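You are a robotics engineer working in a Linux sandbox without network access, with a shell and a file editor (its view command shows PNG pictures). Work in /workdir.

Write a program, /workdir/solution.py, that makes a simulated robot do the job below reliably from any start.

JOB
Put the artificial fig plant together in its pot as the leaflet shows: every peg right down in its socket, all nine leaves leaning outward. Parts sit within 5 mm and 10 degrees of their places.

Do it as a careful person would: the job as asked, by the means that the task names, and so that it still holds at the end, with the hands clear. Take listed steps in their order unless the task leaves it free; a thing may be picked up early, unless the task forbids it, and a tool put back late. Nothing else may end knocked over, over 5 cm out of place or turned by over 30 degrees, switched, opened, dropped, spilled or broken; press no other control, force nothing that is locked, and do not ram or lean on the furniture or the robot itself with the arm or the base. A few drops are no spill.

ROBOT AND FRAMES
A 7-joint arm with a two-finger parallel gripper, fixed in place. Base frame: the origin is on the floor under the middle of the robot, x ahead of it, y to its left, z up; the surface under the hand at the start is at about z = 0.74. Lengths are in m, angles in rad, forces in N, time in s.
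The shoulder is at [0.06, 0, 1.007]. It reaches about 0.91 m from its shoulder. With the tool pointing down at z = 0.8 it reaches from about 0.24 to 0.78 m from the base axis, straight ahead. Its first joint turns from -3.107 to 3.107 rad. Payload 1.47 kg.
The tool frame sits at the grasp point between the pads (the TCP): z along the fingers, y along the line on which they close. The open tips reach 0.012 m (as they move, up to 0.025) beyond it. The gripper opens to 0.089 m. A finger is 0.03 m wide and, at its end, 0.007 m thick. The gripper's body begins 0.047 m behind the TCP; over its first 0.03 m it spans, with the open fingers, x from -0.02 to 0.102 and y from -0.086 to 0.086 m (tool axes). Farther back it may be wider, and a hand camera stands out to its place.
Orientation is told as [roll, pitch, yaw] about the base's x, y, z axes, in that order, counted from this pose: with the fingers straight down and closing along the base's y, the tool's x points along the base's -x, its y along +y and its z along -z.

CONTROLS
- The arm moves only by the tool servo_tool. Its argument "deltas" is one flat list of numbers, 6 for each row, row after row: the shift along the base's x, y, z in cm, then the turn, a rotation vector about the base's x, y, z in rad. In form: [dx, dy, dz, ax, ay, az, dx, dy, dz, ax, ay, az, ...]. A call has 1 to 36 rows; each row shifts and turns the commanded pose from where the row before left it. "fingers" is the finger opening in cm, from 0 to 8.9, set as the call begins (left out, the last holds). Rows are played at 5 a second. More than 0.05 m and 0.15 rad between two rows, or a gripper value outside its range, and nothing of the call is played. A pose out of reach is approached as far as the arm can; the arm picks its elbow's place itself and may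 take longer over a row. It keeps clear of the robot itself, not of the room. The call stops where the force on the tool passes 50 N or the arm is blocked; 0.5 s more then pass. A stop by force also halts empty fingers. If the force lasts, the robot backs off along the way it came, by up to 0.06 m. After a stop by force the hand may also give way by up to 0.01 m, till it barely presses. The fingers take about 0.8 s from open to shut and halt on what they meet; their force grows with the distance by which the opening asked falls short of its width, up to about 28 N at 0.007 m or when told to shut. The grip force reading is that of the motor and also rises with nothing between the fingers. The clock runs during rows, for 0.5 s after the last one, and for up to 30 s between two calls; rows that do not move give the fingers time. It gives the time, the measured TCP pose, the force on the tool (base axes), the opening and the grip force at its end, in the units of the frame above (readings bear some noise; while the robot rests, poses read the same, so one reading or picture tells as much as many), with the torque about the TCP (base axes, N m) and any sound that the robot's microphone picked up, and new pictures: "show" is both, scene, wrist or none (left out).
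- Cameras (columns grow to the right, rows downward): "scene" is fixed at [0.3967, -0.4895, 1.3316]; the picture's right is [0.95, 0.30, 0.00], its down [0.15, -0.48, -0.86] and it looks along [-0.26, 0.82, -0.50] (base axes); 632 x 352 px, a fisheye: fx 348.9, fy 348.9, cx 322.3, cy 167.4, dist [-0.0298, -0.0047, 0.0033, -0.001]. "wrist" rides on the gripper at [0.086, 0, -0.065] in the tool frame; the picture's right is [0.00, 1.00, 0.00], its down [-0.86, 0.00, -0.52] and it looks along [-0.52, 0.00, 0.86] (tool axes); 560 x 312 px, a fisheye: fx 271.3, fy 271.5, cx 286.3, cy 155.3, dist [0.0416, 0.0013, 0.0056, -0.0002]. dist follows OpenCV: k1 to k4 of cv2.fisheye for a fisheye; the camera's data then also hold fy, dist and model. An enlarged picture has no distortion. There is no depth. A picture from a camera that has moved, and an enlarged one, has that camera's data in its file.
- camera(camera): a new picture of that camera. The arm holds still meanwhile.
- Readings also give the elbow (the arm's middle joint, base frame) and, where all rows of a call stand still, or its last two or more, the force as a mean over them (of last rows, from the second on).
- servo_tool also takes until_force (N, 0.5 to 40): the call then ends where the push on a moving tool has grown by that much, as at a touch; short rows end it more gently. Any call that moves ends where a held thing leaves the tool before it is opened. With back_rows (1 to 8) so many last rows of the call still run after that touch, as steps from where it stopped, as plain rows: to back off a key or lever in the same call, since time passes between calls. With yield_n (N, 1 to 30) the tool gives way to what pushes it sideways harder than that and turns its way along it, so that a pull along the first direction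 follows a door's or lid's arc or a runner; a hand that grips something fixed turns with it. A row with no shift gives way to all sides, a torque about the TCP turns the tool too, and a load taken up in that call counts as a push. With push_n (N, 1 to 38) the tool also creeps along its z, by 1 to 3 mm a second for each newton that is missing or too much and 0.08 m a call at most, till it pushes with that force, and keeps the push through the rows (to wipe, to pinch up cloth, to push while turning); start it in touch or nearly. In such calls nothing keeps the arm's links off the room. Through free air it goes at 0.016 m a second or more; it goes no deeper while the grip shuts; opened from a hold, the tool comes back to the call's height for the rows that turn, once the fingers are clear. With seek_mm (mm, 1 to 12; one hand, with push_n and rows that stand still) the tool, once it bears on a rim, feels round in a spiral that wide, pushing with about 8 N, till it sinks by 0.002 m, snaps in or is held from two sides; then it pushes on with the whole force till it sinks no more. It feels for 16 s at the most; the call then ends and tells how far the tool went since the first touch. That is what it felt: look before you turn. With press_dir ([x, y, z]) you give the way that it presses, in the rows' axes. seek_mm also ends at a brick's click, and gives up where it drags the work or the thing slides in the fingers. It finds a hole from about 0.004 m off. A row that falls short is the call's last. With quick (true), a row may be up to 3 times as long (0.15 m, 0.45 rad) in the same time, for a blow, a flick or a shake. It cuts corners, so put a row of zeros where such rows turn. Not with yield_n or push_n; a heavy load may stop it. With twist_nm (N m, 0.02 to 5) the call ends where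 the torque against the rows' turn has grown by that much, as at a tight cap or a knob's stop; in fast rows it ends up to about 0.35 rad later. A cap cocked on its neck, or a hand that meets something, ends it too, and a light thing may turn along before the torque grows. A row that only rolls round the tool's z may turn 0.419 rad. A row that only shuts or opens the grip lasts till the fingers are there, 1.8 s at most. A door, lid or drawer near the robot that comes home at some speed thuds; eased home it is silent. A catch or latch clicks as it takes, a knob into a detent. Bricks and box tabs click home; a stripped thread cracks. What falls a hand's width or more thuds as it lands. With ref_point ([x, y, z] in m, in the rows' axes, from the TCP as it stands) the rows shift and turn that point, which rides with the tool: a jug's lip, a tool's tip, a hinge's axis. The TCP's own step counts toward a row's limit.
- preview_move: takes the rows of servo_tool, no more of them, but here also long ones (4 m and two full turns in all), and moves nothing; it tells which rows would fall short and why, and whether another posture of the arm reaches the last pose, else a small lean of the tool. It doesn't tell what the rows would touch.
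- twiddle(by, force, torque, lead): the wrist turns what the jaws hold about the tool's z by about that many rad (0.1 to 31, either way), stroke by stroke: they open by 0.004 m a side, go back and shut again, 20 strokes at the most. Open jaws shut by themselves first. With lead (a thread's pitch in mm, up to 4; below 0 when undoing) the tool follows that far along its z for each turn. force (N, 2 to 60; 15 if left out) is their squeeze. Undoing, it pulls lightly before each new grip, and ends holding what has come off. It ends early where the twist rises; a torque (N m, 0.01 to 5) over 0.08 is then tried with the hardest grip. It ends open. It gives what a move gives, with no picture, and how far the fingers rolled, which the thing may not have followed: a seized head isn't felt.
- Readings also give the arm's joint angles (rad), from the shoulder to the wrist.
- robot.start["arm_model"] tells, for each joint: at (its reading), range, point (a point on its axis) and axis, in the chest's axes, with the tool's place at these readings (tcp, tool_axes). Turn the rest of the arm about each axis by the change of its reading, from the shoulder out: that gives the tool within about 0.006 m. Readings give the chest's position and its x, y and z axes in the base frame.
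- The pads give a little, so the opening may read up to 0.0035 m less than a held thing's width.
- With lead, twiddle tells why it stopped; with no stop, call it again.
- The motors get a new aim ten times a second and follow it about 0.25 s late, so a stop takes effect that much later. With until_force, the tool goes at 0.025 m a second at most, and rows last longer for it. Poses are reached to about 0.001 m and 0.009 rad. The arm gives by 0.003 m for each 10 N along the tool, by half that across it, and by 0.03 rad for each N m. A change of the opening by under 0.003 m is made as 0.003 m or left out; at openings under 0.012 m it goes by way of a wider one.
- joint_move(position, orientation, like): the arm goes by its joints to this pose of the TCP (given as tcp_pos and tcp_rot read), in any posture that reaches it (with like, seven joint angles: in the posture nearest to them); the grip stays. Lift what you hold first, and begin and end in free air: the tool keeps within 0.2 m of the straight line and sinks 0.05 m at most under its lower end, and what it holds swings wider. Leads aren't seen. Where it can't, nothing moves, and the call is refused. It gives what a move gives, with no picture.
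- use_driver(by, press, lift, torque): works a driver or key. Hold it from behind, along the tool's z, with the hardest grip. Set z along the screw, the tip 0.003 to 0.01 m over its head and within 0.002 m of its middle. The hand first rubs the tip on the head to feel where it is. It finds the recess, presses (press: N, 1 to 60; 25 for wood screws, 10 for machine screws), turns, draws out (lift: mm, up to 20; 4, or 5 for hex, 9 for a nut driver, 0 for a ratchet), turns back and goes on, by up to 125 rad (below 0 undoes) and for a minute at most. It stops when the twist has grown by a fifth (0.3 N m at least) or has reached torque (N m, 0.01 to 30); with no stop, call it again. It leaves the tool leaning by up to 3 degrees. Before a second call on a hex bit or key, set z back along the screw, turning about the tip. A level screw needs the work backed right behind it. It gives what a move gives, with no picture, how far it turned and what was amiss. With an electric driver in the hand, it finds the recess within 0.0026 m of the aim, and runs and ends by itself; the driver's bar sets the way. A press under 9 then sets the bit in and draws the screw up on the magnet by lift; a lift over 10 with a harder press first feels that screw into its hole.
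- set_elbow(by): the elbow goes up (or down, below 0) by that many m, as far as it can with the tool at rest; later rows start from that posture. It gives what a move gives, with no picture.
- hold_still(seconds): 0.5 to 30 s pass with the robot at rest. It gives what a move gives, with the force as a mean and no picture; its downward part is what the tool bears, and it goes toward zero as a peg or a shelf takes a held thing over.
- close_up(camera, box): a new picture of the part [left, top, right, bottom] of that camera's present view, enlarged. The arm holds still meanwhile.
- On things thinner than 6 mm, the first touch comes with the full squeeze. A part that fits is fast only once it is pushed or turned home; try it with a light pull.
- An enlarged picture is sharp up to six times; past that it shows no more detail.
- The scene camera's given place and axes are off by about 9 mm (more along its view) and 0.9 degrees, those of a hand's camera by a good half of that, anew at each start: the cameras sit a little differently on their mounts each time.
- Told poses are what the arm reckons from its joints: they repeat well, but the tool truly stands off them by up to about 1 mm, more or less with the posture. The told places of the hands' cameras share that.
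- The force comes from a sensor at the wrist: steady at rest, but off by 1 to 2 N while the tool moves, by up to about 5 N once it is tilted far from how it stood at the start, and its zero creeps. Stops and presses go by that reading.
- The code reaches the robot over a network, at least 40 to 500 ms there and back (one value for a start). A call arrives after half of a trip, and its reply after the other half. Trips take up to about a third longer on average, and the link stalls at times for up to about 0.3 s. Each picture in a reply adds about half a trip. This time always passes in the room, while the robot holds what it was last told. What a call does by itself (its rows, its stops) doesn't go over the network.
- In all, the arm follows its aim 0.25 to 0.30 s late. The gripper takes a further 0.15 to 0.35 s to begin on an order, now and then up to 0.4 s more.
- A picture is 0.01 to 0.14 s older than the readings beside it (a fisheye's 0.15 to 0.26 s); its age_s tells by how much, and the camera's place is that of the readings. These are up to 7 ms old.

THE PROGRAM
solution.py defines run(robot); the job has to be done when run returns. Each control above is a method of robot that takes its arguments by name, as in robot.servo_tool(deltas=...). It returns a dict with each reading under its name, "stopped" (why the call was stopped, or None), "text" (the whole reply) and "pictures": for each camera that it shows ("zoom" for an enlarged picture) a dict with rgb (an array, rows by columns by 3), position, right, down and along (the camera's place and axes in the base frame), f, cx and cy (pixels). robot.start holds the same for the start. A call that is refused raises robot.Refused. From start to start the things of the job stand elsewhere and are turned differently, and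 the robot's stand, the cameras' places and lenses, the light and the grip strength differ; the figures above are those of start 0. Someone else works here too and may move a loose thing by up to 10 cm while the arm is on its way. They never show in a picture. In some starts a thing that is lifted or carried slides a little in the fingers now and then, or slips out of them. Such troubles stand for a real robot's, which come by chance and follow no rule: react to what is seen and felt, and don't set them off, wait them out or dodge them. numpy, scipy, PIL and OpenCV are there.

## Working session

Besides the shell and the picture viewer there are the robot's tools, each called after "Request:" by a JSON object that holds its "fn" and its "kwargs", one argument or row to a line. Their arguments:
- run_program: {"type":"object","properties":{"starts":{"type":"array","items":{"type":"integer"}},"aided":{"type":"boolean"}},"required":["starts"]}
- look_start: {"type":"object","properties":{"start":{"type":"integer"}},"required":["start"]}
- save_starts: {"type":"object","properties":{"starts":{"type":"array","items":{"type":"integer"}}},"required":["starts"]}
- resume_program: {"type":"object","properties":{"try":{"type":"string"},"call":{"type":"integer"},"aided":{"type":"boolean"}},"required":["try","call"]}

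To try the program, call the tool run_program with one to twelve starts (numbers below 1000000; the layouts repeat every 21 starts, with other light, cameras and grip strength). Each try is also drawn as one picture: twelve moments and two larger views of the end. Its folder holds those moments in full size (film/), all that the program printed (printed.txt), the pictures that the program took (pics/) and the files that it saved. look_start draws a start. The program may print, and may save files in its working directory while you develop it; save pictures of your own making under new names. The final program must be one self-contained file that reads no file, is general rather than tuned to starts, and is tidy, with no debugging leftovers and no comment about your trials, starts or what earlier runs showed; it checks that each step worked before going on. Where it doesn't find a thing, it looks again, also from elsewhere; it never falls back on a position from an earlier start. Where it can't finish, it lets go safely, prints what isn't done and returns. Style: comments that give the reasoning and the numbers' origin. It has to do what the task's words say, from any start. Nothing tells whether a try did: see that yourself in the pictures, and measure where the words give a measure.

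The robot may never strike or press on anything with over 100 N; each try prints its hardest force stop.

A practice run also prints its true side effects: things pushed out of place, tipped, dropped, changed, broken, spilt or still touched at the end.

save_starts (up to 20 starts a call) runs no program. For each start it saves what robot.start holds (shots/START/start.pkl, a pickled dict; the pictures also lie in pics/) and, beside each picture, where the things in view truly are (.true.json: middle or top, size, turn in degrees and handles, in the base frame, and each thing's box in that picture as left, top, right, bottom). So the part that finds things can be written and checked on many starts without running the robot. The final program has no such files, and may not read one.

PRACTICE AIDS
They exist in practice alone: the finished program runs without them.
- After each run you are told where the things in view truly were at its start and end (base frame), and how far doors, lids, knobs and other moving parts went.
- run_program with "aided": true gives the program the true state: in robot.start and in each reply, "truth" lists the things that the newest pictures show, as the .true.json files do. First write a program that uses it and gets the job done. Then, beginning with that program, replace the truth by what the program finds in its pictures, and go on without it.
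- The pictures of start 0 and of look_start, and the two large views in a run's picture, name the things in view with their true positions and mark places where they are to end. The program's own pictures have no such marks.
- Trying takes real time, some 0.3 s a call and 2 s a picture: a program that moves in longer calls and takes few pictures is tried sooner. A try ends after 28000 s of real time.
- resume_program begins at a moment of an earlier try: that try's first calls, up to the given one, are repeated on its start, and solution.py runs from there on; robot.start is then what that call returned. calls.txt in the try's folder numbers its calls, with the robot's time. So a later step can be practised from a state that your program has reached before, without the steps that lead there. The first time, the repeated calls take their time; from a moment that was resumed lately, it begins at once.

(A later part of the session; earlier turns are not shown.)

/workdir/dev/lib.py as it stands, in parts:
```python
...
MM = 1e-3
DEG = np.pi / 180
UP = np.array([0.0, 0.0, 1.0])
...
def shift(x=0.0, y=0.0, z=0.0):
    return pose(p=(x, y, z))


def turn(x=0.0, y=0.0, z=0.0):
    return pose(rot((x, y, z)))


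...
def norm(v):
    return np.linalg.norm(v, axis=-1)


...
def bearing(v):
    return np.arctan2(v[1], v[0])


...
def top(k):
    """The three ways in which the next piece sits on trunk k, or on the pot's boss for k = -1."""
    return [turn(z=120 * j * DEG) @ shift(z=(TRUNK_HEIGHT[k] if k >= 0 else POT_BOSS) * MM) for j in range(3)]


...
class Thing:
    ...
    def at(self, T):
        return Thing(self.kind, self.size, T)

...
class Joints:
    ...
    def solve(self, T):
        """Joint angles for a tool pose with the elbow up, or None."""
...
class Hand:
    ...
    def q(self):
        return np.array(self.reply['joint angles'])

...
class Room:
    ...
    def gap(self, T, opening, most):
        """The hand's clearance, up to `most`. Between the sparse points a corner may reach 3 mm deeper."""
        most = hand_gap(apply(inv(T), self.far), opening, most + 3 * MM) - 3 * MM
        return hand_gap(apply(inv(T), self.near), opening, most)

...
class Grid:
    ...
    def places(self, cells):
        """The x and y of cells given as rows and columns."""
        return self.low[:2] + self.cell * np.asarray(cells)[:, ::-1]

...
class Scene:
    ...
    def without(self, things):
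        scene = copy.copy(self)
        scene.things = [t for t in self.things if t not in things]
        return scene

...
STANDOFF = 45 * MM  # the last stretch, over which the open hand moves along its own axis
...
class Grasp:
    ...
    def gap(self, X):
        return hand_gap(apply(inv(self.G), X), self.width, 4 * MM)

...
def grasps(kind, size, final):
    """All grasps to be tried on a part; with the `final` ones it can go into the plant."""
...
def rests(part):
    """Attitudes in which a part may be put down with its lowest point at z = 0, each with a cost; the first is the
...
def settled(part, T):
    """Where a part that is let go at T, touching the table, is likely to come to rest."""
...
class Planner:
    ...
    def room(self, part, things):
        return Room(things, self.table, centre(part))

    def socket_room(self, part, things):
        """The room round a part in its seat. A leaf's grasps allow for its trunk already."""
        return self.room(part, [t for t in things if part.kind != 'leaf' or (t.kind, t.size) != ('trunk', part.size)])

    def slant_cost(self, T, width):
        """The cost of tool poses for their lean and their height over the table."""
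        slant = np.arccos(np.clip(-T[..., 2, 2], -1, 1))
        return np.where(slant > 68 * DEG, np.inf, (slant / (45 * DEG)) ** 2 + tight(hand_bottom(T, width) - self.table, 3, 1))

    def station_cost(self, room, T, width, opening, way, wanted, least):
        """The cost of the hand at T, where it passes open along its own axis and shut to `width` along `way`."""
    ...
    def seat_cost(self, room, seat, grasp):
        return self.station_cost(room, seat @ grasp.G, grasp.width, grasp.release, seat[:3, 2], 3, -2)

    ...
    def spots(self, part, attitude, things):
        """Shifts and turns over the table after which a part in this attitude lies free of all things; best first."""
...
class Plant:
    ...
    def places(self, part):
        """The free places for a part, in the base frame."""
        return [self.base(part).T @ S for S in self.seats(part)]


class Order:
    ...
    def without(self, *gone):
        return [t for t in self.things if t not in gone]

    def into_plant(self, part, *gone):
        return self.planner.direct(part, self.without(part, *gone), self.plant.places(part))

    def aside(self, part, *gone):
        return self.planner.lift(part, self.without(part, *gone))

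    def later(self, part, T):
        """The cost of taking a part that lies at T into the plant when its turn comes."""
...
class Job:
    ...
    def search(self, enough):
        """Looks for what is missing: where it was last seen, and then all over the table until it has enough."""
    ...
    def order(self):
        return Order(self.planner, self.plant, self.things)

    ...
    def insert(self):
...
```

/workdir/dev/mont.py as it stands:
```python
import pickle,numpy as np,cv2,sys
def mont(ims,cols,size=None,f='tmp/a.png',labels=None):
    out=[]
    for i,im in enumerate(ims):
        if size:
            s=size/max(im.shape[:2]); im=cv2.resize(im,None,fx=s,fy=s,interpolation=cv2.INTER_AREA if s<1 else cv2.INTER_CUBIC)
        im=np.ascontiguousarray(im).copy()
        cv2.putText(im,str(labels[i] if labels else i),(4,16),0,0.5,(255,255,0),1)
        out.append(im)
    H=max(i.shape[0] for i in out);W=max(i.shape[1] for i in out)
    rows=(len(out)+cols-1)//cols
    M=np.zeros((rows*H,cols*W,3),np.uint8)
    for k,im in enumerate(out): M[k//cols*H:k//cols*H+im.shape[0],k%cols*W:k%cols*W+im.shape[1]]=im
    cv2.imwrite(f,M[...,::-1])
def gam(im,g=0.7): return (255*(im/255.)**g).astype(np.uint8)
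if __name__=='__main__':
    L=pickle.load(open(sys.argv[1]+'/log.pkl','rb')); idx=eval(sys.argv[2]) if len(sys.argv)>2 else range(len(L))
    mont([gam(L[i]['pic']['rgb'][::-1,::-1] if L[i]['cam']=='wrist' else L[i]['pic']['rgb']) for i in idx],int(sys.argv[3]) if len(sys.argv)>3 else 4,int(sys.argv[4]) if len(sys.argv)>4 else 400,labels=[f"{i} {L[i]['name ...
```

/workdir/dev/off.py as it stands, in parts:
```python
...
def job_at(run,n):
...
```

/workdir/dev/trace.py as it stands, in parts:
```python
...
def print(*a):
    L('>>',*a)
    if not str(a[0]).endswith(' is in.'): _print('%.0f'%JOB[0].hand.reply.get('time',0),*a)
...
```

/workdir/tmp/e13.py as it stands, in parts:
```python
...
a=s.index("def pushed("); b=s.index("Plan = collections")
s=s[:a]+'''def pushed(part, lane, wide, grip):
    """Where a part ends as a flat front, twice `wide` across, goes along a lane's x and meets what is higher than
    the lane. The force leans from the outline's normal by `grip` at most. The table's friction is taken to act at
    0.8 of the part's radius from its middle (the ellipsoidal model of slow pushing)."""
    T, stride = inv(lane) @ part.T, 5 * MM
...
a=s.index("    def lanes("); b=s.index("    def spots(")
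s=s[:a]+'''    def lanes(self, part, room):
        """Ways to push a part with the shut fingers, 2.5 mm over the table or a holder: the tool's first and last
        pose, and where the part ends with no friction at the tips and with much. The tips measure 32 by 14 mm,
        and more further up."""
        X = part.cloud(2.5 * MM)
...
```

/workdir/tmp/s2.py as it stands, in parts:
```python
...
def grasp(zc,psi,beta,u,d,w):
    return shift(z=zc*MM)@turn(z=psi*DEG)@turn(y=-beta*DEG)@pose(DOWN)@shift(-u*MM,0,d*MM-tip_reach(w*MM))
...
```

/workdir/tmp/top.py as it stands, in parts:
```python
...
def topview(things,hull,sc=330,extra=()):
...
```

View /workdir/tmp/a.png

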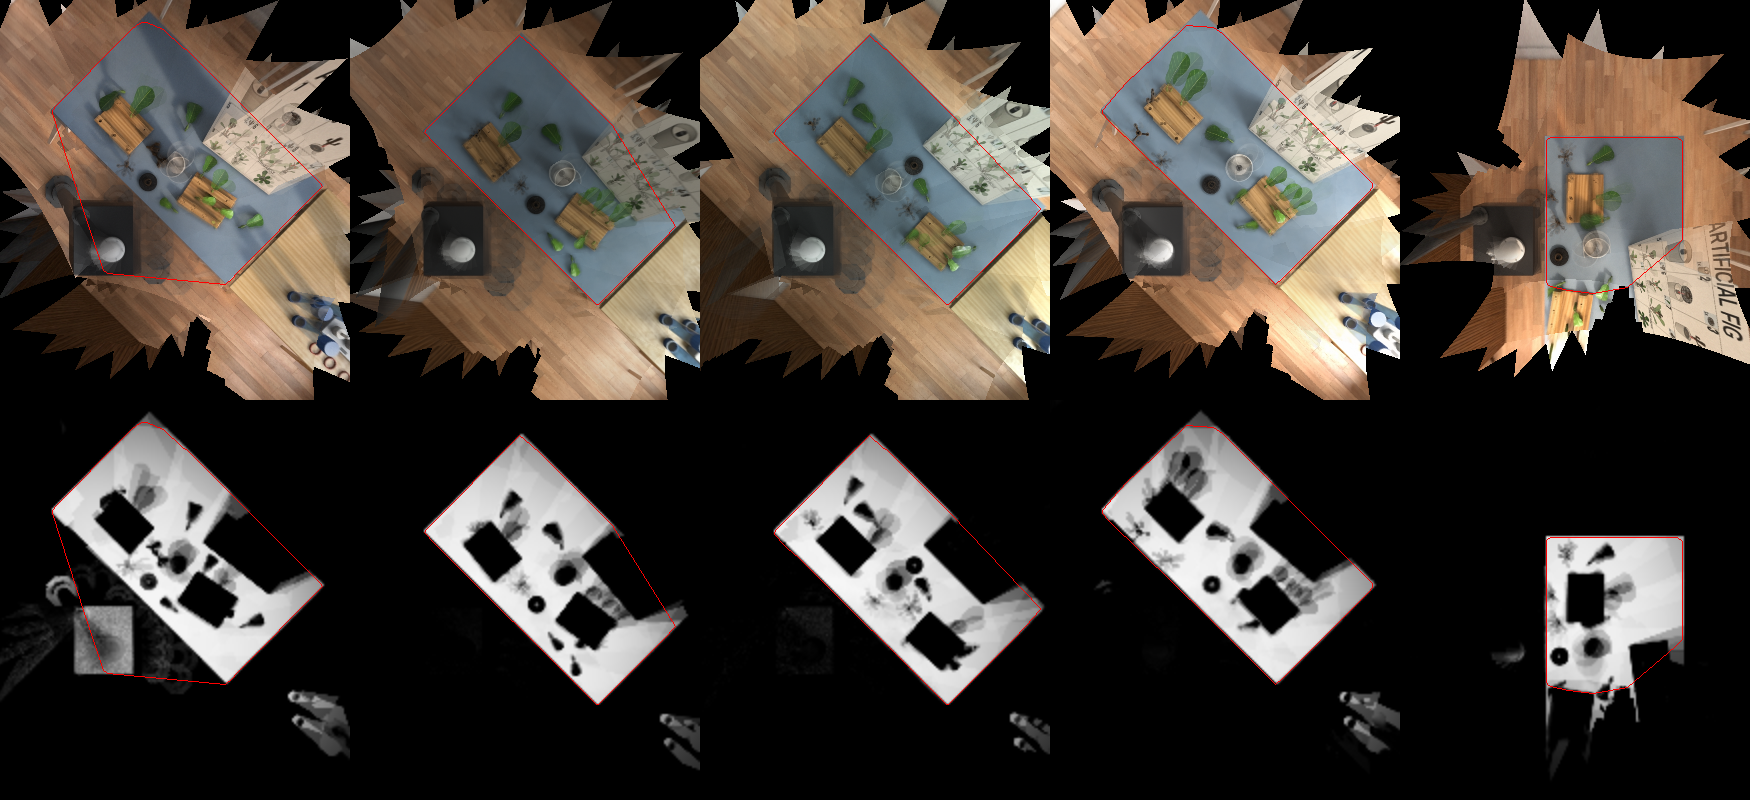

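```bash
cd /workdir && dev/lg 030_start78 "." 250 | grep -n "" | tail -75 | cut -c1-250 | grep -v "@" | head -60; dev/lg 030_start78 "REFUSED" 500 | tail -3
```

```text
1247:1056.3 #722 servo 1 {'fingers': 0.0} p [0.7254,-0.0957,0.776] F [0.3,-0.3,-0.5] w 0.0125 q [-0.15,0.92,0.0,1.23,0.02,0.99,1.94]
1248:1058.4 #723 servo 8 {} p [0.7254,-0.0956,0.821] F [0.4,-0.1,-0.8] w 0.0125 q [-0.14,0.86,-0.01,1.2,0.02,1.08,1.94]
1250:1060.8 #724 fit small leaf r2.0 a 0.97 [-0.08,-0.02,0.01,-0.59,-0.47,0.9]
1251:1060.8 #724 PARK
1252:1060.8 #725 joint 0 {} p [0.7365,-0.0704,0.8217] F [0.5,-0.5,-0.9] w 0.0125 q [-0.11,0.93,0.0,1.06,0.02,1.18,-0.12] like [-0.0,-0.01,0.0,0.01,0.0,-0.01,0.0]
1253:1060.8 #725 truth small plastic leaf [0.77,-0.069,0.79] 62
1254:1069.1 #727 servo 3 {} p [0.7365,-0.0705,0.8218] F [0.6,-0.4,-0.4] w 0.0125 q [-0.11,0.93,0.0,1.06,0.02,1.18,-0.12]
1256:1070.8 #728 fit small leaf r2.0 a 0.97 [-0.05,0.06,0.02,-0.46,-0.47,0.86]
1257:1070.8 #729 servo 4 {'until_force': 4} p [0.7359,-0.07,0.7814] F [0.4,-0.5,-0.8] w 0.0125 q [-0.11,0.98,0.0,1.09,0.02,1.09,-0.12]
1258:1070.8 #729 truth small plastic leaf [0.769,-0.069,0.75] 62
1259:1073.6 #730 servo 7 {'until_force': 3} p [0.7358,-0.0695,0.7757] F [-0.3,-0.7,1.7] w 0.0125 q [-0.11,0.99,0.0,1.1,0.02,1.08,-0.12]
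1260:1073.6 #730 truth small plastic leaf [0.769,-0.069,0.744] 61
1261:1075.9 #730 LET_GO 0.0203
1262:1075.9 #731 servo 1 {'fingers': 2.03} p [0.736,-0.0696,0.7748] F [0.6,-0.5,-0.5] w 0.02 q [-0.11,0.99,0.0,1.1,0.02,1.08,-0.12]
1263:1077.2 #732 servo 11 {} p [0.7368,-0.0704,0.8198] F [0.6,-0.4,-0.5] w 0.02 q [-0.11,0.93,0.0,1.06,0.02,1.17,-0.12]
1265:1080.2 #733 fit small leaf r8.0 a 0.97 [-0.13,0.21,0.77,-0.06,-0.61,-0.12]
1266:1080.2 #733 TAKE small leaf [ 0.731 -0.07 0.75 ] tilt 61 False
1267:1080.2 #735 servo 5 {'fingers': 2.03} p [0.7378,-0.1495,0.8567] F [0.4,-0.3,-0.8] w 0.02 q [-0.21,0.99,-0.02,0.86,0.01,1.32,-0.22]
1270:1082.9 #737 fit small leaf r6.0 a 0.99 [-0.33,-0.35,-0.36,0.17,0.05,0.18]
1271:1082.9 #739 servo 5 {'fingers': 2.03} p [0.7367,-0.0693,0.8214] F [0.4,-0.2,-0.5] w 0.02 q [-0.1,0.93,-0.01,1.06,0.0,1.18,-0.1]
1273:1086.0 #740 fit small leaf r4.0 a 0.98 [0.99,0.97] [0.04,0.25,0.12,-0.06,0.09,-0.03]
1274:1086.0 #741 servo 7 {'until_force': 10} p [0.7365,-0.0695,0.7909] F [0.4,-0.4,-0.8] w 0.02 q [-0.1,0.97,-0.01,1.09,0.0,1.11,-0.1]
1276:1089.1 #742 fit small leaf r2.0 a 0.98 [0.99,0.97] [0.26,-0.25,0.1,-0.01,-0.03,-0.02]
1277:1089.1 #743 servo 5 {'until_force': 10} p [0.7358,-0.0693,0.7766] F [0.7,-0.1,-0.4] w 0.02 q [-0.1,0.98,-0.0,1.11,0.01,1.08,-0.1]
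1279:1091.5 #744 fit small leaf r1.5 a 0.98 [0.99,0.97] [-0.02,0.08,0.03,0.05,0.02,0.07]
1280:1091.5 #744 PINCH small leaf [ 0.731 -0.07 0.75 ] tilt 62 spin 180 pitch -60
1281:1091.5 #745 servo 1 {'fingers': 0.0} p [0.7358,-0.0693,0.7766] F [0.7,-0.3,-0.4] w 0.0125 q [-0.1,0.98,-0.0,1.11,0.01,1.08,-0.1]
1282:1093.6 #746 servo 8 {} p [0.7359,-0.0695,0.8214] F [0.3,-0.3,-0.7] w 0.0125 q [-0.1,0.92,-0.0,1.08,0.01,1.16,-0.1]
1284:1096.1 #747 fit small leaf r2.0 a 0.97 [-0.07,0.06,-0.01,-0.44,-0.09,0.53]
1285:1096.1 #747 PARK
1286:1096.1 #749 servo 4 {} p [0.736,-0.0698,0.8225] F [0.7,-0.1,-0.7] w 0.0125 q [-0.1,0.94,0.0,1.05,0.01,1.19,-0.11]
1288:1103.2 #750 fit small leaf r2.0 a 0.98 [-0.06,0.06,-0.01,-0.43,-0.15,0.54]
1289:1103.2 #751 servo 4 {'until_force': 4} p [0.7357,-0.0696,0.7828] F [0.2,-0.4,-0.8] w 0.0125 q [-0.11,0.98,0.0,1.09,0.02,1.1,-0.12]
1290:1106.1 #752 servo 7 {'until_force': 3} p [0.7362,-0.0697,0.7764] F [0.3,-0.5,0.6] w 0.0125 q [-0.11,0.99,0.0,1.09,0.02,1.09,-0.12]
1291:1108.3 #752 LET_GO 0.0203
1292:1108.3 #753 servo 1 {'fingers': 2.03} p [0.7355,-0.0695,0.776] F [0.5,-0.3,-0.4] w 0.02 q [-0.11,0.99,0.0,1.09,0.02,1.09,-0.12]
1293:1109.7 #754 servo 11 {} p [0.7375,-0.0712,0.8211] F [0.4,-0.6,-0.8] w 0.02 q [-0.11,0.94,0.0,1.05,0.02,1.18,-0.12]
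1295:1112.7 #755 fit small leaf r8.0 a 0.98 [-0.51,0.45,0.2,-0.22,-0.6,-0.04]
1296:1112.7 #755 PUSH small leaf [ 0.73 -0.07 0.75] tilt 61
1297:1112.7 #755 >> Setback: no free way for the hand.
1298:1112.7 #755 PUSH small leaf [ 0.73 -0.07 0.75] tilt 61
1299:1112.7 #755 >> Setback: no free way for the hand.
1300:1112.7 #755 PUSH small leaf [ 0.73 -0.07 0.75] tilt 61
1301:1112.7 #755 >> Setback: no free way for the hand.
1302:1112.7 #755 PUSH small leaf [ 0.73 -0.07 0.75] tilt 61
1303:1112.7 #755 >> Setback: no free way for the hand.
1304:1112.7 #755 PUSH small leaf [ 0.73 -0.07 0.75] tilt 61
1305:1112.7 #755 >> Setback: no free way for the hand.
1306:1112.7 #755 PUSH small leaf [ 0.73 -0.07 0.75] tilt 61
1307:1112.7 #755 >> Setback: no free way for the hand.
1308:1112.7 #755 PUSH small leaf [ 0.73 -0.07 0.75] tilt 61
1309:1112.7 #755 >> Setback: no free way for the hand.
1310:1112.7 #755 PUSH small leaf [ 0.73 -0.07 0.75] tilt 61
1311:1112.7 #755 >> Setback: no free way for the hand.
1312:1112.7 #755 PUSH small leaf [ 0.73 -0.07 0.75] tilt 61
1313:1112.7 #755 >> Setback: no free way for the hand.
1314:1112.7 #755 PUSH small leaf [ 0.73 -0.07 0.75] tilt 61
1315:1112.7 #755 >> Setback: no free way for the hand.
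1316:1112.7 #755 PUSH small leaf [ 0.73 -0.07 0.75] tilt 61
1317:1112.7 #755 >> Setback: no free way for the hand.
 762.0 #527 REFUSED joint_move it found no way there; nothing moved {'position': [0.5670602794810073,0.34058619636421583,1.0304796436472803],'orientation': [0.004675275006737478,-0.267222568756214,-1.101683760968423],'like': [0.7016730369170019,0.5454092167763132,-0.010987581741937858,1.126054164737812,-0.25670440200978434,1.528049995857611,-1.330476939168518]}
 803.8 #557 REFUSED joint_move it found no way there; nothing moved {'position': [0.5693450209565044,0.34830280647861134,1.0617843103647635],'orientation': [-0.03306481543988571,-0.2980153460633901,-1.0939585819014273],'like': [0.7244357507603895,0.694647278356782,-0.015632766410065717,0.792338644605248,-0.2766923715358435,1.7530553992529674,-1.3683284150250505]}
 806.1 #558 REFUSED joint_move it found no way there; nothing moved {'position': [0.5686103474935188,0.346226552021571,1.0304796436472803],'orientation': [-0.03306481543988571,-0.2980153460633901,-1.0939585819014273],'like': [0.7179311521636312,0.6291385541726764,-0.012005767541320725,0.9902775010855757,-0.27577402628302927,1.6243783083718522,-1.3360769893627653]}
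```

```bash
cd /workdir && for s in 64 66 67 68 69 72 73 75 76 78 80 81; do echo "== $s"; dev/lg 030_start$s "REFUSED|PREVIEW" 600 | sed -E "s/([0-9]\.[0-9]{2})[0-9]+/\1/g; s/it found no way there; nothing moved//; s/'//g" | cut -c1-200 | head -8; done
```

```text
== 64
 77.0 #76 REFUSED joint_move  {position: [-0.05,0.36,1.00],orientation: [0.0,0.33,-2.98],like: [2.08,-0.22,-0.01,2.19,-0.32,1.30,2.01]}
== 66
 75.0 #57 REFUSED joint_move  {position: [-0.26,0.35,1.02],orientation: [0.04,-0.10,-0.90],like: [2.22,0.08,0.11,1.76,-0.04,1.39,0.11]}
 75.0 #58 REFUSED joint_move  {position: [-0.20,0.39,1.02],orientation: [0.04,-0.10,-1.05],like: [2.07,0.08,0.11,1.76,-0.04,1.39,0.11]}
 75.0 #59 REFUSED joint_move  {position: [-0.14,0.43,1.02],orientation: [0.04,-0.10,-1.20],like: [1.92,0.08,0.11,1.76,-0.04,1.39,0.11]}
 896.0 #517 REFUSED joint_move  {position: [-0.06,0.46,1.03],orientation: [-0.00,-0.61,0.52],like: [2.12,-0.00,-0.02,1.96,-0.64,1.26,-1.33]}
 898.9 #518 REFUSED joint_move  {position: [0.01,0.33,0.85],orientation: [-0.00,-0.61,0.52],like: [2.02,-0.25,-1.53e-05,2.73,-0.88,0.83,-0.97]}
 898.9 #519 PREVIEW would fall short: row 1 (row 1: the arm would meet the robots body; short by 0.07 m and 0.10 rad; another posture of the arm reaches the last pose) q [1.61,-0.11,0.18,2.32,-0.70,1.
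 898.9 #519 REFUSED joint_move  {position: [-0.02,0.33,0.89],orientation: [-0.00,-0.61,0.52],like: [2.16,-0.28,-0.01,2.63,-0.75,0.99,-1.02]}
1238.0 #729 REFUSED joint_move  {position: [0.18,-0.08,0.98],orientation: [0.0,0.05,0.26],like: [-0.53,-1.19,0.00,2.79,-0.03,1.58,2.34]}
== 67
== 68
 64.5 #54 REFUSED joint_move  {position: [-0.28,0.32,1.01],orientation: [0.06,-0.09,-0.83],like: [2.24,0.08,0.16,1.77,-0.06,1.38,0.12]}
 64.5 #55 REFUSED joint_move  {position: [-0.23,0.37,1.01],orientation: [0.06,-0.09,-0.98],like: [2.09,0.08,0.16,1.77,-0.06,1.38,0.12]}
 64.5 #56 REFUSED joint_move  {position: [-0.17,0.41,1.01],orientation: [0.06,-0.09,-1.13],like: [1.95,0.08,0.16,1.77,-0.06,1.38,0.12]}
== 69
== 72
== 73
== 75
== 76
 42.8 #48 REFUSED joint_move  {position: [-0.29,0.44,1.04],orientation: [5.55e-17,0.33,0.77],like: [2.09,0.39,0.01,1.33,0.32,1.49,-1.84]}
 42.8 #49 REFUSED joint_move  {position: [-0.24,0.36,1.02],orientation: [0.04,-0.09,-0.96],like: [2.16,0.08,0.11,1.76,-0.04,1.39,0.11]}
 42.8 #50 REFUSED joint_move  {position: [-0.18,0.41,1.02],orientation: [0.04,-0.09,-1.11],like: [2.01,0.08,0.11,1.76,-0.04,1.39,0.11]}
 46.6 #52 REFUSED joint_move  {position: [-0.06,0.36,1.00],orientation: [0.0,0.33,-2.95],like: [2.10,-0.22,-0.01,2.19,-0.32,1.30,2.01]}
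== 78
 57.0 #48 REFUSED joint_move  {position: [-0.16,0.42,1.02],orientation: [0.02,-0.09,-1.16],like: [2.02,0.07,0.03,1.76,-0.01,1.39,0.09]}
 762.0 #527 REFUSED joint_move  {position: [0.56,0.34,1.03],orientation: [0.00,-0.26,-1.10],like: [0.70,0.54,-0.01,1.12,-0.25,1.52,-1.33]}
 803.8 #557 REFUSED joint_move  {position: [0.56,0.34,1.06],orientation: [-0.03,-0.29,-1.09],like: [0.72,0.69,-0.01,0.79,-0.27,1.75,-1.36]}
 806.1 #558 REFUSED joint_move  {position: [0.56,0.34,1.03],orientation: [-0.03,-0.29,-1.09],like: [0.71,0.62,-0.01,0.99,-0.27,1.62,-1.33]}
== 80
== 81
 634.0 #472 REFUSED joint_move  {position: [0.26,-0.24,0.89],orientation: [-0.00,0.76,1.96],like: [-2.39,-1.65,1.08,3.01,-1.35,-1.36,2.01]}
 634.0 #472 REFUSED joint_move  {position: [0.26,-0.20,0.86],orientation: [-0.00,0.76,1.96],like: [-1.51,-0.93,0.66,3.06,-1.82,-0.31,2.27]}
 634.0 #472 REFUSED joint_move  {position: [0.40,-0.17,1.16],orientation: [1.40,1.20,-2.65],like: [-1.23,-1.27,0.57,2.86,-1.00,-0.16,1.18]}
```

```bash
cd /workdir && cat dev/off.py; cat tmp/t3.py | head -40; grep -n "def topview" -A16 tmp/top.py; ls runs/030_start78/*.pkl | tr '\n' ' '; dev/lg 030_start78 "TAKE|PINCH|PARK|LET_GO|>>" 170 | tail -32 | head -18
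```

```text
import sys; sys.path.insert(0,'/workdir/dev')
from sv import *
def job_at(run,n):
    d=state(run,n); D=glob.glob('/workdir/runs/%s*'%run)[0]; w=pickle.load(open(D+'/wide.pkl','rb')); r=Rob(); r.start=w['start'] if 'wrist' in w['start'].get('pictures',{}) else pickle.load(open(sorted(glob.glob('/workdir/runs/*_%s/wide.pkl'%D.split('_')[-1]))[0],'rb'))['start']; j=Job(r)
    j.hand.error=d['error']; j.table=d['table']; s=j.scene=Scene.__new__(Scene); s.table,s.white,s.edge=d['table'],d['white'],d['edge']; s.things=[]; j.clues=d['clues']; j.doubt=d.get('doubt',False)
    for k,z,T,n in d['things']: s.things.append(Thing(k,z,T)); s.things[-1].parked=n
    if d['plant']:
        j.plant=Plant(s.things[d['plant'][0]]); j.planner=Planner(j.hand.joints,j.table,s.edge)
        for i,seat in d['plant'][1]: j.plant.attach(s.things[i],seat)
    j.hand.T=d['T']; q=j.hand.joints.solve(d['T']); j.hand.reply=dict(r.start); j.hand.reply['joint angles']=q; j.hand.reply['width']=0.02
    if d['held']: k,z,G,b=d['held']; j.held=Thing(k,z,j.hand.T@inv(G)); j.grasp=j.gripped=Grasp(j.held,G); j.bound_for_plant=b
    return j
import sys,time; sys.path.insert(0,'/workdir/dev')
from off import *
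from mont import mont
COL=dict(leaf=(40,160,40),bud=(200,200,0),trunk=(120,60,10),gravel=(0,0,0),pot=(255,255,255),holder=(220,180,120),leaflet=(250,200,250))
def local(things,c,sc=1500,W=420,extra=None):
    im=np.full((W,W,3),(120,140,180),np.uint8)
    P=np.concatenate([np.c_[t.cloud(1*MM if t.kind in('leaf','bud','trunk') else 2.5*MM),np.tile(COL[t.kind],(len(t.cloud(1*MM if t.kind in('leaf','bud','trunk') else 2.5*MM)),1))] for t in things if norm(t.middle-c)<0.45])
    P=P[np.argsort(P[:,2])]
    u=np.c_[W/2-(P[:,1]-c[1])*sc,W/2-(P[:,0]-c[0])*sc].round().astype(int)
    for (x,y),p in zip(u,P):
        if 0<=x<W and 0<=y<W: im[max(y-1,0):y+2,max(x-1,0):x+2]=np.clip(p[3:]*(0.55+min(p[2]-0.74,0.06)*12),0,255)
    if extra is not None:
        for X in extra: cv2.circle(im,(int(W/2-(X[1]-c[1])*sc),int(W/2-(X[0]-c[0])*sc)),3,(255,0,0),-1)
    return im
def last(run): return max(int(f.split('_')[-1][:-4]) for f in glob.glob('/workdir/runs/%s*/state_*.pkl'%run))
if __name__=='__main__':
  ims=[]
  for run in ('023_start49','023_start55'):
    j=job_at(run,last(run)); o=j.order()
    for t in o.loose:
        if t.kind=='leaf':
            print(run,t.name,t.T[:3,3].round(3),six(t.T)[3:] if 0 else round(lean(t.T)/DEG),t.parked,o.into_plant(t),o.aside(t),'without plant',o.aside(t,*j.plant.parts),'alone',j.planner.lift(t,[]))
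            ims.append(local(j.things,t.middle,extra=[centre(t)]))
  th,hull,err=pickle.load(open('tmp/found33.pkl','rb')); th=[Thing(*t) for t in th]
  for t in th:
    if t.name=='medium leaf': print(t.T[:3,3].round(3),round(lean(t.T)/DEG)); ims.append(local(th,t.middle,extra=[centre(t)]))
  mont(ims,3,420)
4:def topview(things,hull,sc=330,extra=()):
5-    im=np.full((int(1.15*sc),int(2.0*sc),3),200,np.uint8)
6-    def px(X): return np.c_[(1.0-X[:,1])*sc,(1.0-X[:,0])*sc].round().astype(np.int32)
7-    cv2.fillConvexPoly(im,px(hull[:,0]*MM),(120,140,180))
8-    for t in sorted(things,key=lambda t:(t.kind!='holder',t.middle[2])):
9-        c=COL[t.kind]
10-        if t.kind=='leaf': c=((20,110,20),(40,170,40),(110,230,110))[t.size] if lean(t.T)<1.6 else (255,0,0)
11-        u=px(t.cloud(2.5*MM)); u=u[(u>=0).all(1)&(u[:,0]<im.shape[1])&(u[:,1]<im.shape[0])]; im[u[:,1],u[:,0]]=c
12-        if t.kind=='leaf': cv2.circle(im,tuple(map(int,px(t.T[None,:3,3])[0])),2,(255,0,255) if lean(t.T)<0.3 else (0,0,0),-1)
13-    cv2.circle(im,tuple(map(int,px(np.zeros((1,3)))[0])),5,(255,0,0),-1)
14-    for r in (0.4,0.6,0.8): cv2.circle(im,tuple(map(int,px(np.zeros((1,3)))[0])),int(r*sc),(90,90,90),1)
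15-    for X in extra: cv2.circle(im,tuple(map(int,px(np.array([X]))[0])),3,(255,128,0),-1)
16-    return im
17-def loadf(s):
18-    th,hull,err=pickle.load(open('/workdir/tmp/found%d.pkl'%s,'rb')); return [Thing(*t) for t in th],hull,err
19-if __name__=='__main__':
20-    S=eval(sys.argv[1]); mont([topview(*loadf(s)[:2]) for s in S],3,620,labels=[str(s) for s in S])
runs/030_start78/start0.pkl runs/030_start78/state_123.pkl runs/030_start78/state_159.pkl runs/030_start78/state_185.pkl runs/030_start78/state_218.pkl runs/030_start78/state_253.pkl runs/030_start78/state_279.pkl runs/030_start78/state_298.pkl runs/030_start78/state_299.pkl runs/030_start78/state_310.pkl runs/030_start78/state_332.pkl runs/030_start78/state_361.pkl runs/030_start78/state_388.pkl runs/030_start78/state_443.pkl runs/030_start78/state_475.pkl runs/030_start78/state_510.pkl runs/030_start78/state_527.pkl runs/030_start78/state_540.pkl runs/030_start78/state_558.pkl runs/030_start78/state_571.pkl runs/030_start78/state_603.pkl runs/030_start78/state_639.pkl runs/030_start78/state_671.pkl runs/030_start78/state_70.pkl runs/030_start78/state_706.pkl runs/030_start78/state_733.pkl runs/030_start78/state_755.pkl runs/030_start78/state_90.pkl runs/030_start78/wide.pkl  902.7 #621 PINCH short trunk [0.134 0.568 0.765] tilt 0 spin 40 pitch -0
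 927.6 #636 LET_GO 0.02568
 932.5 #639 >> The short trunk is in.
 932.5 #639 TAKE small leaf [0.51 0.049 0.75 ] tilt 61 True
 950.6 #653 PINCH small leaf [0.51 0.05 0.75] tilt 61 spin -0 pitch 25
 974.3 #668 LET_GO 0.0173
 979.1 #671 >> The small leaf is in.
 979.1 #671 TAKE small leaf [ 0.606 -0.041 0.748] tilt 62 True
1000.3 #688 PINCH small leaf [ 0.606 -0.041 0.75 ] tilt 61 spin -0 pitch 15
1028.1 #703 LET_GO 0.0173
1033.4 #706 >> The small leaf is in.
1033.4 #706 TAKE small leaf [ 0.729 -0.09 0.75 ] tilt 61 False
1056.3 #721 PINCH small leaf [ 0.729 -0.09 0.75 ] tilt 61 spin 180 pitch -60
1060.8 #724 PARK
1075.9 #730 LET_GO 0.0203
1080.2 #733 TAKE small leaf [ 0.731 -0.07 0.75 ] tilt 61 False
1091.5 #744 PINCH small leaf [ 0.731 -0.07 0.75 ] tilt 62 spin 180 pitch -60
1096.1 #747 PARK
```

```bash
cd /workdir && cat > tmp/a11.py <<'EOF'
import sys,time; sys.path.insert(0,'/workdir/dev')
sys.argv=sys.argv[:1]; __name__='x'
exec(open('tmp/top.py').read())
from off import *
j=job_at('030_start78',706); o=j.order(); part=[t for t in o.loose if t.kind=='leaf'][0]
print(o.into_plant(part)); p=o.aside(part); print(p.cost)
P=j.planner; things=o.without(part); grasp=p.grasp
ends = [(shift(z=P.table) @ T, cost) for T, cost in rests(part)]
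attitude = min(ends, key=lambda end: end[1] + P.slant_cost(end[0] @ grasp.G, grasp.width))[0]
sp=P.spots(part,settled(part,attitude),things); print(len(sp)); n=0; ex=[]
for k,spot in enumerate(sp[::5]):
    end=spot@attitude
    cost=P.station_cost(P.room(part.at(end),things),end@grasp.G,grasp.width,grasp.opening,UP,8,3)
    if cost<1:
        n+=1; c=o.later(part,settled(part,end)); print(k,end[:2,3].round(2),round(bearing(spot[:3,0])/DEG),round(cost,2),round(c,2)); ex.append(end[:3,3])
        if n>45: break
cv2.imwrite('tmp/a.png',topview(j.things,(j.scene.edge/MM)[:,None],sc=600,extra=ex)[...,::-1])
EOF
python tmp/a11.py
```

```text
None
0.0026231399527707573
8304
1 [ 0.73 -0.07] -90 0.0 10.0
2 [ 0.71 -0.07] 30 0.0 10.0
3 [ 0.71 -0.07] -90 0.0 10.0
5 [ 0.75 -0.05] -60 0.0 10.0
6 [ 0.63 -0.03] -30 0.0 10.0
7 [ 0.73 -0.09] 180 0.0 10.0
8 [ 0.73 -0.09] -30 0.33 10.0
9 [ 0.75 -0.07] 180 0.0 10.0
10 [ 0.75 -0.07] -30 0.07 10.07
11 [ 0.69 -0.07] -60 0.0 10.0
12 [ 0.77 -0.03] -120 0.0 10.0
13 [ 0.59 -0.01] -30 0.0 10.0
14 [ 0.67 -0.05] -60 0.0 10.0
18 [ 0.71 -0.09] -90 0.0 10.0
19 [ 0.61 -0.03] -30 0.0 10.0
20 [ 0.77 -0.05] -150 0.0 10.0
22 [ 0.77 -0.03] -150 0.0 10.0
23 [ 0.63 -0.05] -60 0.0 10.0
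24 [ 0.73 -0.11] 30 0.0 10.0
27 [ 0.75 -0.09] 60 0.0 10.0
30 [ 0.59 -0.03] -30 0.0 10.0
33 [0.61 0.01] 180 0.0 10.0
34 [ 0.71 -0.05] -150 0.0 10.0
35 [ 0.71 -0.11] 150 0.0 10.0
37 [ 0.69 -0.05] -30 0.0 10.0
38 [ 0.77 -0.07] 180 0.0 10.0
41 [ 0.67 -0.09] -60 0.0 10.0
44 [ 0.63 -0.07] -30 0.29 10.0
48 [ 0.75 -0.11] 180 0.0 10.0
49 [ 0.73 -0.13] 30 0.0 10.0
50 [ 0.69 -0.11] 30 0.0 10.0
54 [ 0.75 -0.05] 180 0.0 10.0
56 [ 0.65 -0.09] 120 0.0 10.0
57 [ 0.77 -0.01] -90 0.0 10.0
62 [ 0.71 -0.13] 120 0.0 10.0
64 [ 0.77 -0.09] -120 0.0 10.0
66 [ 0.73 -0.05] -60 0.0 10.0
68 [ 0.67 -0.03] -60 0.0 10.0
70 [ 0.61 -0.05] -60 0.0 10.0
71 [0.59 0.01] 180 0.0 10.0
75 [ 0.75 -0.13] 30 0.0 10.0
76 [ 0.75 -0.13] 180 0.0 10.0
77 [ 0.69 -0.13] -30 0.88 10.0
78 [ 0.79 -0.07] -150 0.24 10.19
79 [ 0.75 -0.09] 150 0.0 10.0
80 [ 0.73 -0.15] 150 0.0 10.0
```

View /workdir/tmp/a.png

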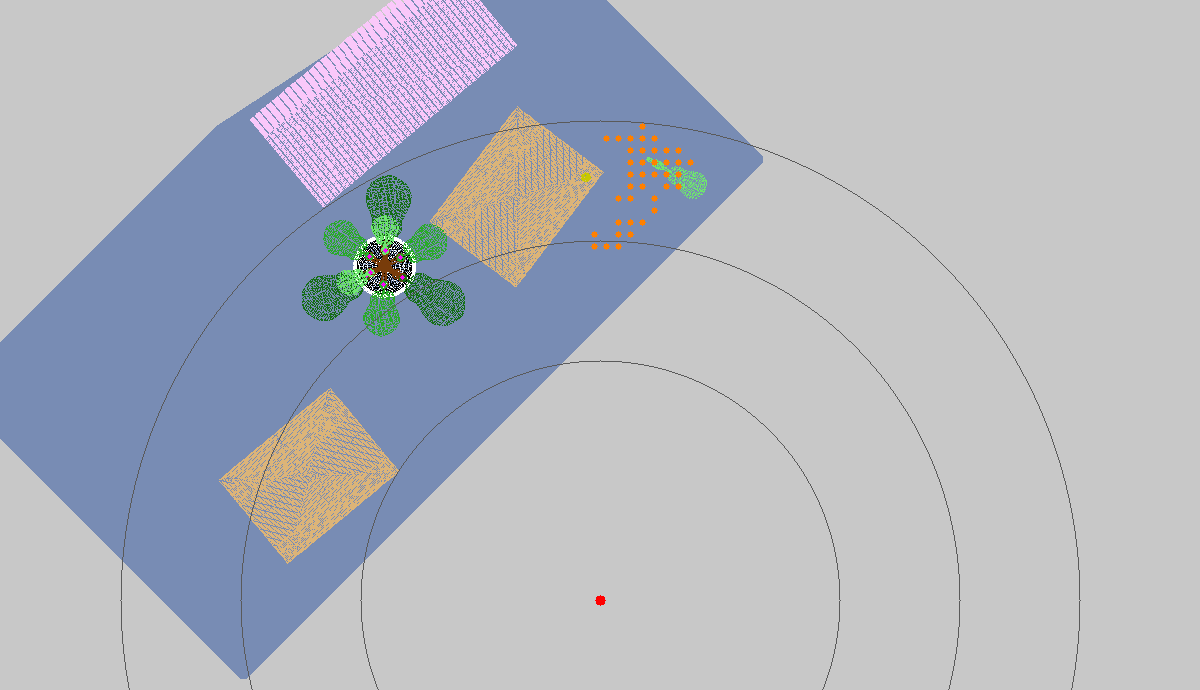

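```bash
cd /workdir && dev/lg 030_start78 "#52[3-9] |#55[4-9] " 260 | grep -v "@\|truth"; cat > tmp/a12.py <<'EOF'
import sys,time; sys.path.insert(0,'/workdir/dev')
from off import *
def gdesc(G):
    z=-G[:3,2]; y=G[:3,1]; psi=np.degrees(np.arctan2(-y[0],y[1])); zz=turn(z=-psi*DEG)[:3,:3]@z; return 'spin %.0f pitch %.0f'%(psi,np.degrees(np.arctan2(-zz[0],zz[2])))
j=job_at('030_start78',706); o=j.order(); part=[t for t in o.loose if t.kind=='leaf'][0]; P=j.planner
S=j.plant.places(part)[0]; print(S.round(2)); room=P.socket_room(part.at(S),o.without(part))
for g in grasps('leaf',2,True):
    T=S@g.G; qs=[P.joints.solve(E) for E in (T,T@shift(z=-STANDOFF),shift(*S[:3,2]*STANDOFF)@T)]
    print(gdesc(g.G),round(g.cost,2),P.seat_cost(room,S,g),round(room.gap(T,g.release,0.01)/MM,1),[None if q is None else q.round(2).tolist() for q in qs][:2],round(norm(T[:3, 3] - 0.25 * T[:3, 2] - P.joints.points[1]),3))
print(P.joints.low,P.joints.high,P.joints.points.round(3))
EOF
python tmp/a12.py
```

```text
 754.7 #523 fit medium leaf r1.5 a 0.96 [0.95,0.99] [0.19,-0.24,0.27,0.03,0.04,0.02]
 754.7 #523 PINCH medium leaf [0.703 0.181 0.766] tilt 3 spin -0 pitch 15
 754.7 #524 servo 1 {'fingers': 0.0} p [0.6979,0.1754,0.7962] F [0.8,-0.6,-0.7] w 0.0125 q [0.21,0.74,0.03,1.54,0.19,0.71,2.31]
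 756.8 #525 servo 8 {} p [0.7002,0.1771,0.8414] F [0.9,-0.9,-1.1] w 0.0125 q [0.22,0.68,0.02,1.5,0.18,0.81,2.33]
 759.1 #526 fit medium leaf r2.0 a 1.00 [-0.02,0.03,0.0,-0.14,0.19,-0.51]
 759.1 #526 INSERT
 759.1 #527 servo 5 {} p [0.7,0.1767,1.0304] F [0.7,-0.6,-0.3] w 0.0125 q [0.23,0.56,-0.01,1.14,0.15,1.28,2.41]
 762.0 #527 REFUSED joint_move it found no way there; nothing moved {'position': [0.5670602794810073,0.34058619636421583,1.0304796436472803],'orientation': [0.004675275006737478,-0.267222568756214,-1.101683760968423],'like': [0.7016730369170019,0.5454092167763
 762.0 #527 sits medium trunk [0.1,0.18,-0.91,-0.75,0.35,0.02] lean 0.3
 762.0 #527 >> Setback: no free way for the hand.
 762.0 #527 INSERT
 762.0 #528 joint 0 {} p [0.5683,0.3768,1.0307] F [0.8,-0.5,-0.9] w 0.0125 q [0.6,0.34,0.01,1.49,0.12,1.06,2.71] like [0.0,0.0,-0.0,-0.01,-0.0,0.01,0.01]
 796.5 #554 servo 1 {'fingers': 0.0} p [0.762,0.1274,0.7959] F [0.8,-0.5,-0.9] w 0.0125 q [0.13,0.94,0.01,1.17,0.18,0.89,2.26]
 798.4 #555 servo 8 {} p [0.7635,0.1288,0.8407] F [0.7,-0.7,-0.8] w 0.0125 q [0.14,0.89,0.0,1.13,0.18,0.98,2.28]
 800.8 #556 fit medium leaf r2.0 a 1.00 [-0.06,0.03,-0.0,-0.43,0.29,-0.24]
 800.8 #556 INSERT
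 800.8 #557 servo 3 {} p [0.7636,0.1289,0.9599] F [1.0,-0.4,-0.9] w 0.0125 q [0.14,0.84,-0.01,0.88,0.17,1.28,2.32]
 803.8 #557 REFUSED joint_move it found no way there; nothing moved {'position': [0.5693450209565044,0.34830280647861134,1.0617843103647635],'orientation': [-0.03306481543988571,-0.2980153460633901,-1.0939585819014273],'like': [0.7244357507603895,0.69464727835
 803.8 #558 servo 3 {} p [0.7043,0.1191,1.0304] F [0.8,-0.8,0.1] w 0.0125 q [0.11,0.53,0.03,1.19,0.14,1.28,2.33]
 806.1 #558 REFUSED joint_move it found no way there; nothing moved {'position': [0.5686103474935188,0.346226552021571,1.0304796436472803],'orientation': [-0.03306481543988571,-0.2980153460633901,-1.0939585819014273],'like': [0.7179311521636312,0.6291385541726
 806.1 #558 sits medium leaf [0.02,-0.03,0.27,0.35,3.71,0.14] lean 6.2
 806.1 #558 >> Setback: no free way for the hand.
 806.1 #558 INSERT
 806.1 #559 joint 0 {} p [0.4889,0.3323,1.0303] F [0.9,-1.1,-0.8] w 0.0125 q [0.57,0.47,0.03,1.21,0.12,1.71,0.66] like [-0.02,-0.0,0.03,0.0,-0.01,-0.0,0.01]
[[-0.55  0.84  0.01  0.54]
 [-0.84 -0.55  0.02  0.34]
 [ 0.02  0.    1.    0.98]
 [ 0.    0.    0.    1.  ]]
spin -0 pitch 10 0.88 inf 5.3 [[0.65, 0.67, -0.0, 0.94, -0.07, 1.71, -0.35], None] 0.69
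spin -0 pitch 15 0.52 inf 1.9 [[0.66, 0.87, -0.01, 0.61, -0.1, 1.94, -0.36], None] 0.708
spin -0 pitch 20 0.15 inf -1.1 [None, None] 0.724
spin -0 pitch 25 0.0 inf -5.3 [None, None] 0.74
spin -0 pitch 30 0.51 inf -12.0 [None, None] 0.754
spin -0 pitch 35 1.22 inf -21.1 [None, None] 0.768
[-2.97433 -1.94458 -2.97433  0.02764 -2.97433 -1.57806 -2.97433] [2.97433 1.97949 2.97433 3.07905 2.97433 3.02669 2.97433] [[ 0.06  -0.     1.007]
 [ 0.06  -0.     1.007]
 [ 0.017 -0.192  1.224]
 [ 0.064 -0.18   1.244]
 [ 0.384 -0.067  1.336]
 [ 0.384 -0.067  1.336]
 [ 0.452 -0.033  1.239]]
```

```bash
cd /workdir && python - <<'EOF'
import glob,re,numpy as np,collections
d=collections.defaultdict(dict)
for f in sorted(glob.glob('runs/*/log.txt')):
    s=int(f.split('start')[1].split('/')[0])
    t=open(f).read()
    m=re.search(r'truth white plant pot (\[.*?\])',t); y=re.search(r'potyaw \S+ true (\S+)',t)
    if m: d[s%21][s]=(eval(m[1])[:2],y and y[1])
for k in sorted(d): print(k,[(s,p,y,round(float(np.hypot(p[0]-0.06,p[1])),3)) for s,(p,y) in d[k].items()])
# joint-7 changes
mx=[]
for f in sorted(glob.glob('runs/0[23]*/log.txt')):
    q=None
    for l in open(f):
        m=re.search(r' (servo|joint) \d+ .* q (\[.*?\])',l)
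        if m:
            n=np.array(eval(m[2]))
            if m[1]=='joint' and q is not None: mx.append((abs(n[6]-q[6]),'ok'))
            q=n
        m=re.search(r"REFUSED joint_move.*'like': (\[.*?\])",l)
        if m and q is not None:
            n=np.array(eval(m[1]))
            if abs(n[0])<1.8: mx.append((abs(n[6]-q[6]),'no'))
for lo in np.arange(0,6,0.5): print(lo,collections.Counter(r for a,r in mx if lo<=a<lo+0.5))
EOF
```

```text
0 [(42, [0.506, -0.116], '47.0', 0.461)]
1 [(1, [0.496, -0.13], None, 0.455), (64, [0.496, -0.13], '25.0', 0.455)]
2 [(44, [0.557, -0.1], '83.0', 0.507)]
3 [(45, [0.383, 0.42], '112.0', 0.53), (66, [0.383, 0.42], '112.0', 0.53)]
4 [(46, [0.545, 0.135], '37.0', 0.503), (67, [0.545, 0.135], '37.0', 0.503)]
5 [(47, [0.445, 0.41], '90.0', 0.562), (68, [0.445, 0.411], '90.0', 0.563)]
6 [(48, [0.55, -0.06], '28.0', 0.494), (69, [0.55, -0.061], '28.0', 0.494)]
7 [(49, [0.505, 0.089], '42.0', 0.454)]
8 [(50, [0.521, 0.091], '23.0', 0.47)]
9 [(51, [0.469, 0.012], '82.0', 0.409), (72, [0.469, 0.012], '82.0', 0.409)]
10 [(52, [0.448, -0.024], '56.0', 0.389), (73, [0.448, -0.024], '56.0', 0.389)]
11 [(53, [0.544, -0.113], '76.0', 0.497)]
12 [(54, [0.557, -0.105], None, 0.508), (75, [0.557, -0.105], '66.0', 0.508)]
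13 [(55, [0.462, 0.333], '68.0', 0.522), (76, [0.462, 0.333], '68.0', 0.522)]
14 [(56, [0.494, 0.076], '40.0', 0.441)]
15 [(57, [0.556, 0.36], '117.0', 0.613), (78, [0.556, 0.36], '117.0', 0.613)]
16 [(58, [0.571, 0.126], '116.0', 0.526)]
17 [(59, [0.539, -0.149], '52.0', 0.502), (80, [0.539, -0.149], '52.0', 0.502)]
18 [(60, [0.537, -0.059], '93.0', 0.481), (81, [0.537, -0.059], '93.0', 0.481)]
19 [(61, [0.593, -0.11], '50.0', 0.544)]
0.0 Counter({'ok': 937, 'no': 16})
0.5 Counter({'ok': 378, 'no': 4})
1.0 Counter({'ok': 503, 'no': 5})
1.5 Counter({'ok': 225, 'no': 1})
2.0 Counter({'ok': 125})
2.5 Counter({'ok': 71})
3.0 Counter({'ok': 45})
3.5 Counter({'ok': 18, 'no': 3})
4.0 Counter({'ok': 35})
4.5 Counter({'ok': 19})
5.0 Counter({'ok': 44})
5.5 Counter({'ok': 1})
```

```bash
cd /workdir && python - <<'EOF'
import glob,re,numpy as np,collections
np.set_printoptions(precision=2,suppress=True,linewidth=200)
for f in sorted(glob.glob('runs/0[23]*/log.txt')):
    q=None;n_=0
    for l in open(f):
        m=re.search(r' (servo|joint) \d+ .* p (\[.*?\]) .* q (\[.*?\])',l)
        if m: q=np.array(eval(m[3])); p=np.array(eval(m[2]))
        m=re.search(r"REFUSED joint_move (.*)\{'position': (\[.*?\]).*'like': (\[.*?\])",l)
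        if m and q is not None:
            n=np.array(eval(m[3]))
            if abs(n[0])<1.8 and n_<3: n_+=1; print(f[5:16],l.split()[1],m[1][:22],p,np.array(eval(m[2])),q,n)
EOF
dev/lg 023_start57 ">>|small leaf .* spin" | tail -12
```

```text
030_start66 #729 it found no way there; [ 0.24 -0.14  0.98] [ 0.19 -0.09  0.98] [-0.61 -0.93  0.    2.72 -0.05  1.34  1.23] [-0.54 -1.2   0.    2.79 -0.04  1.58  2.34]
030_start66 #799 it found no way there; [ 0.2  -0.01  1.07] [ 0.12 -0.02  0.98] [-0.18 -1.2   0.04  2.55  0.04  1.8  -1.66] [-0.61 -1.74 -0.01  2.86  0.05  2.   -1.3 ]
030_start66 #802 it found no way there; [ 0.13 -0.09  0.98] [ 0.11 -0.12  0.98] [-0.55 -1.55 -0.2   2.86 -0.19  1.78 -0.26] [-1.02 -1.47 -0.1   2.86 -0.09  1.7  -0.18]
030_start78 #527 it found no way there; [0.7  0.18 1.03] [0.57 0.34 1.03] [ 0.23  0.56 -0.01  1.14  0.15  1.28  2.41] [ 0.7   0.55 -0.01  1.13 -0.26  1.53 -1.33]
030_start78 #557 it found no way there; [0.76 0.13 0.96] [0.57 0.35 1.06] [ 0.14  0.84 -0.01  0.88  0.17  1.28  2.32] [ 0.72  0.69 -0.02  0.79 -0.28  1.75 -1.37]
030_start78 #558 it found no way there; [0.7  0.12 1.03] [0.57 0.35 1.03] [0.11 0.53 0.03 1.19 0.14 1.28 2.33] [ 0.72  0.63 -0.01  0.99 -0.28  1.62 -1.34]
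030_start81 #472 it found no way there; [ 0.43 -0.23  1.1 ] [ 0.27 -0.2   0.87] [-1.82 -1.24  0.82  2.8  -1.03 -0.73  1.01] [-1.51 -0.93  0.67  3.07 -1.82 -0.32  2.28]
030_start81 #472 it found no way there; [ 0.43 -0.23  1.1 ] [ 0.4  -0.18  1.17] [-1.82 -1.24  0.82  2.8  -1.03 -0.73  1.01] [-1.24 -1.27  0.57  2.87 -1.01 -0.16  1.19]
 968.0 #534 >> The medium leaf is in.
1019.4 #561 >> The medium leaf is in.
1067.0 #587 >> The short trunk is in.
1090.5 #599 PINCH small leaf [0.49 0.05 0.75] tilt 61 spin -0 pitch 25
1121.1 #616 >> The small leaf is in.
1139.2 #627 PINCH small leaf [ 0.606 -0.039 0.75 ] tilt 61 spin -0 pitch 15
1172.1 #643 >> The small leaf is in.
1196.2 #658 PINCH small leaf [ 0.711 -0.15 0.75 ] tilt 61 spin 180 pitch -60
1240.8 #681 PINCH small leaf [0.55 0.03 0.75] tilt 61 spin -0 pitch 10
1269.3 #696 >> The small leaf is in.
1319.9 #726 >> The bud is in.
1342.1 #734 >> The plant is complete.
```

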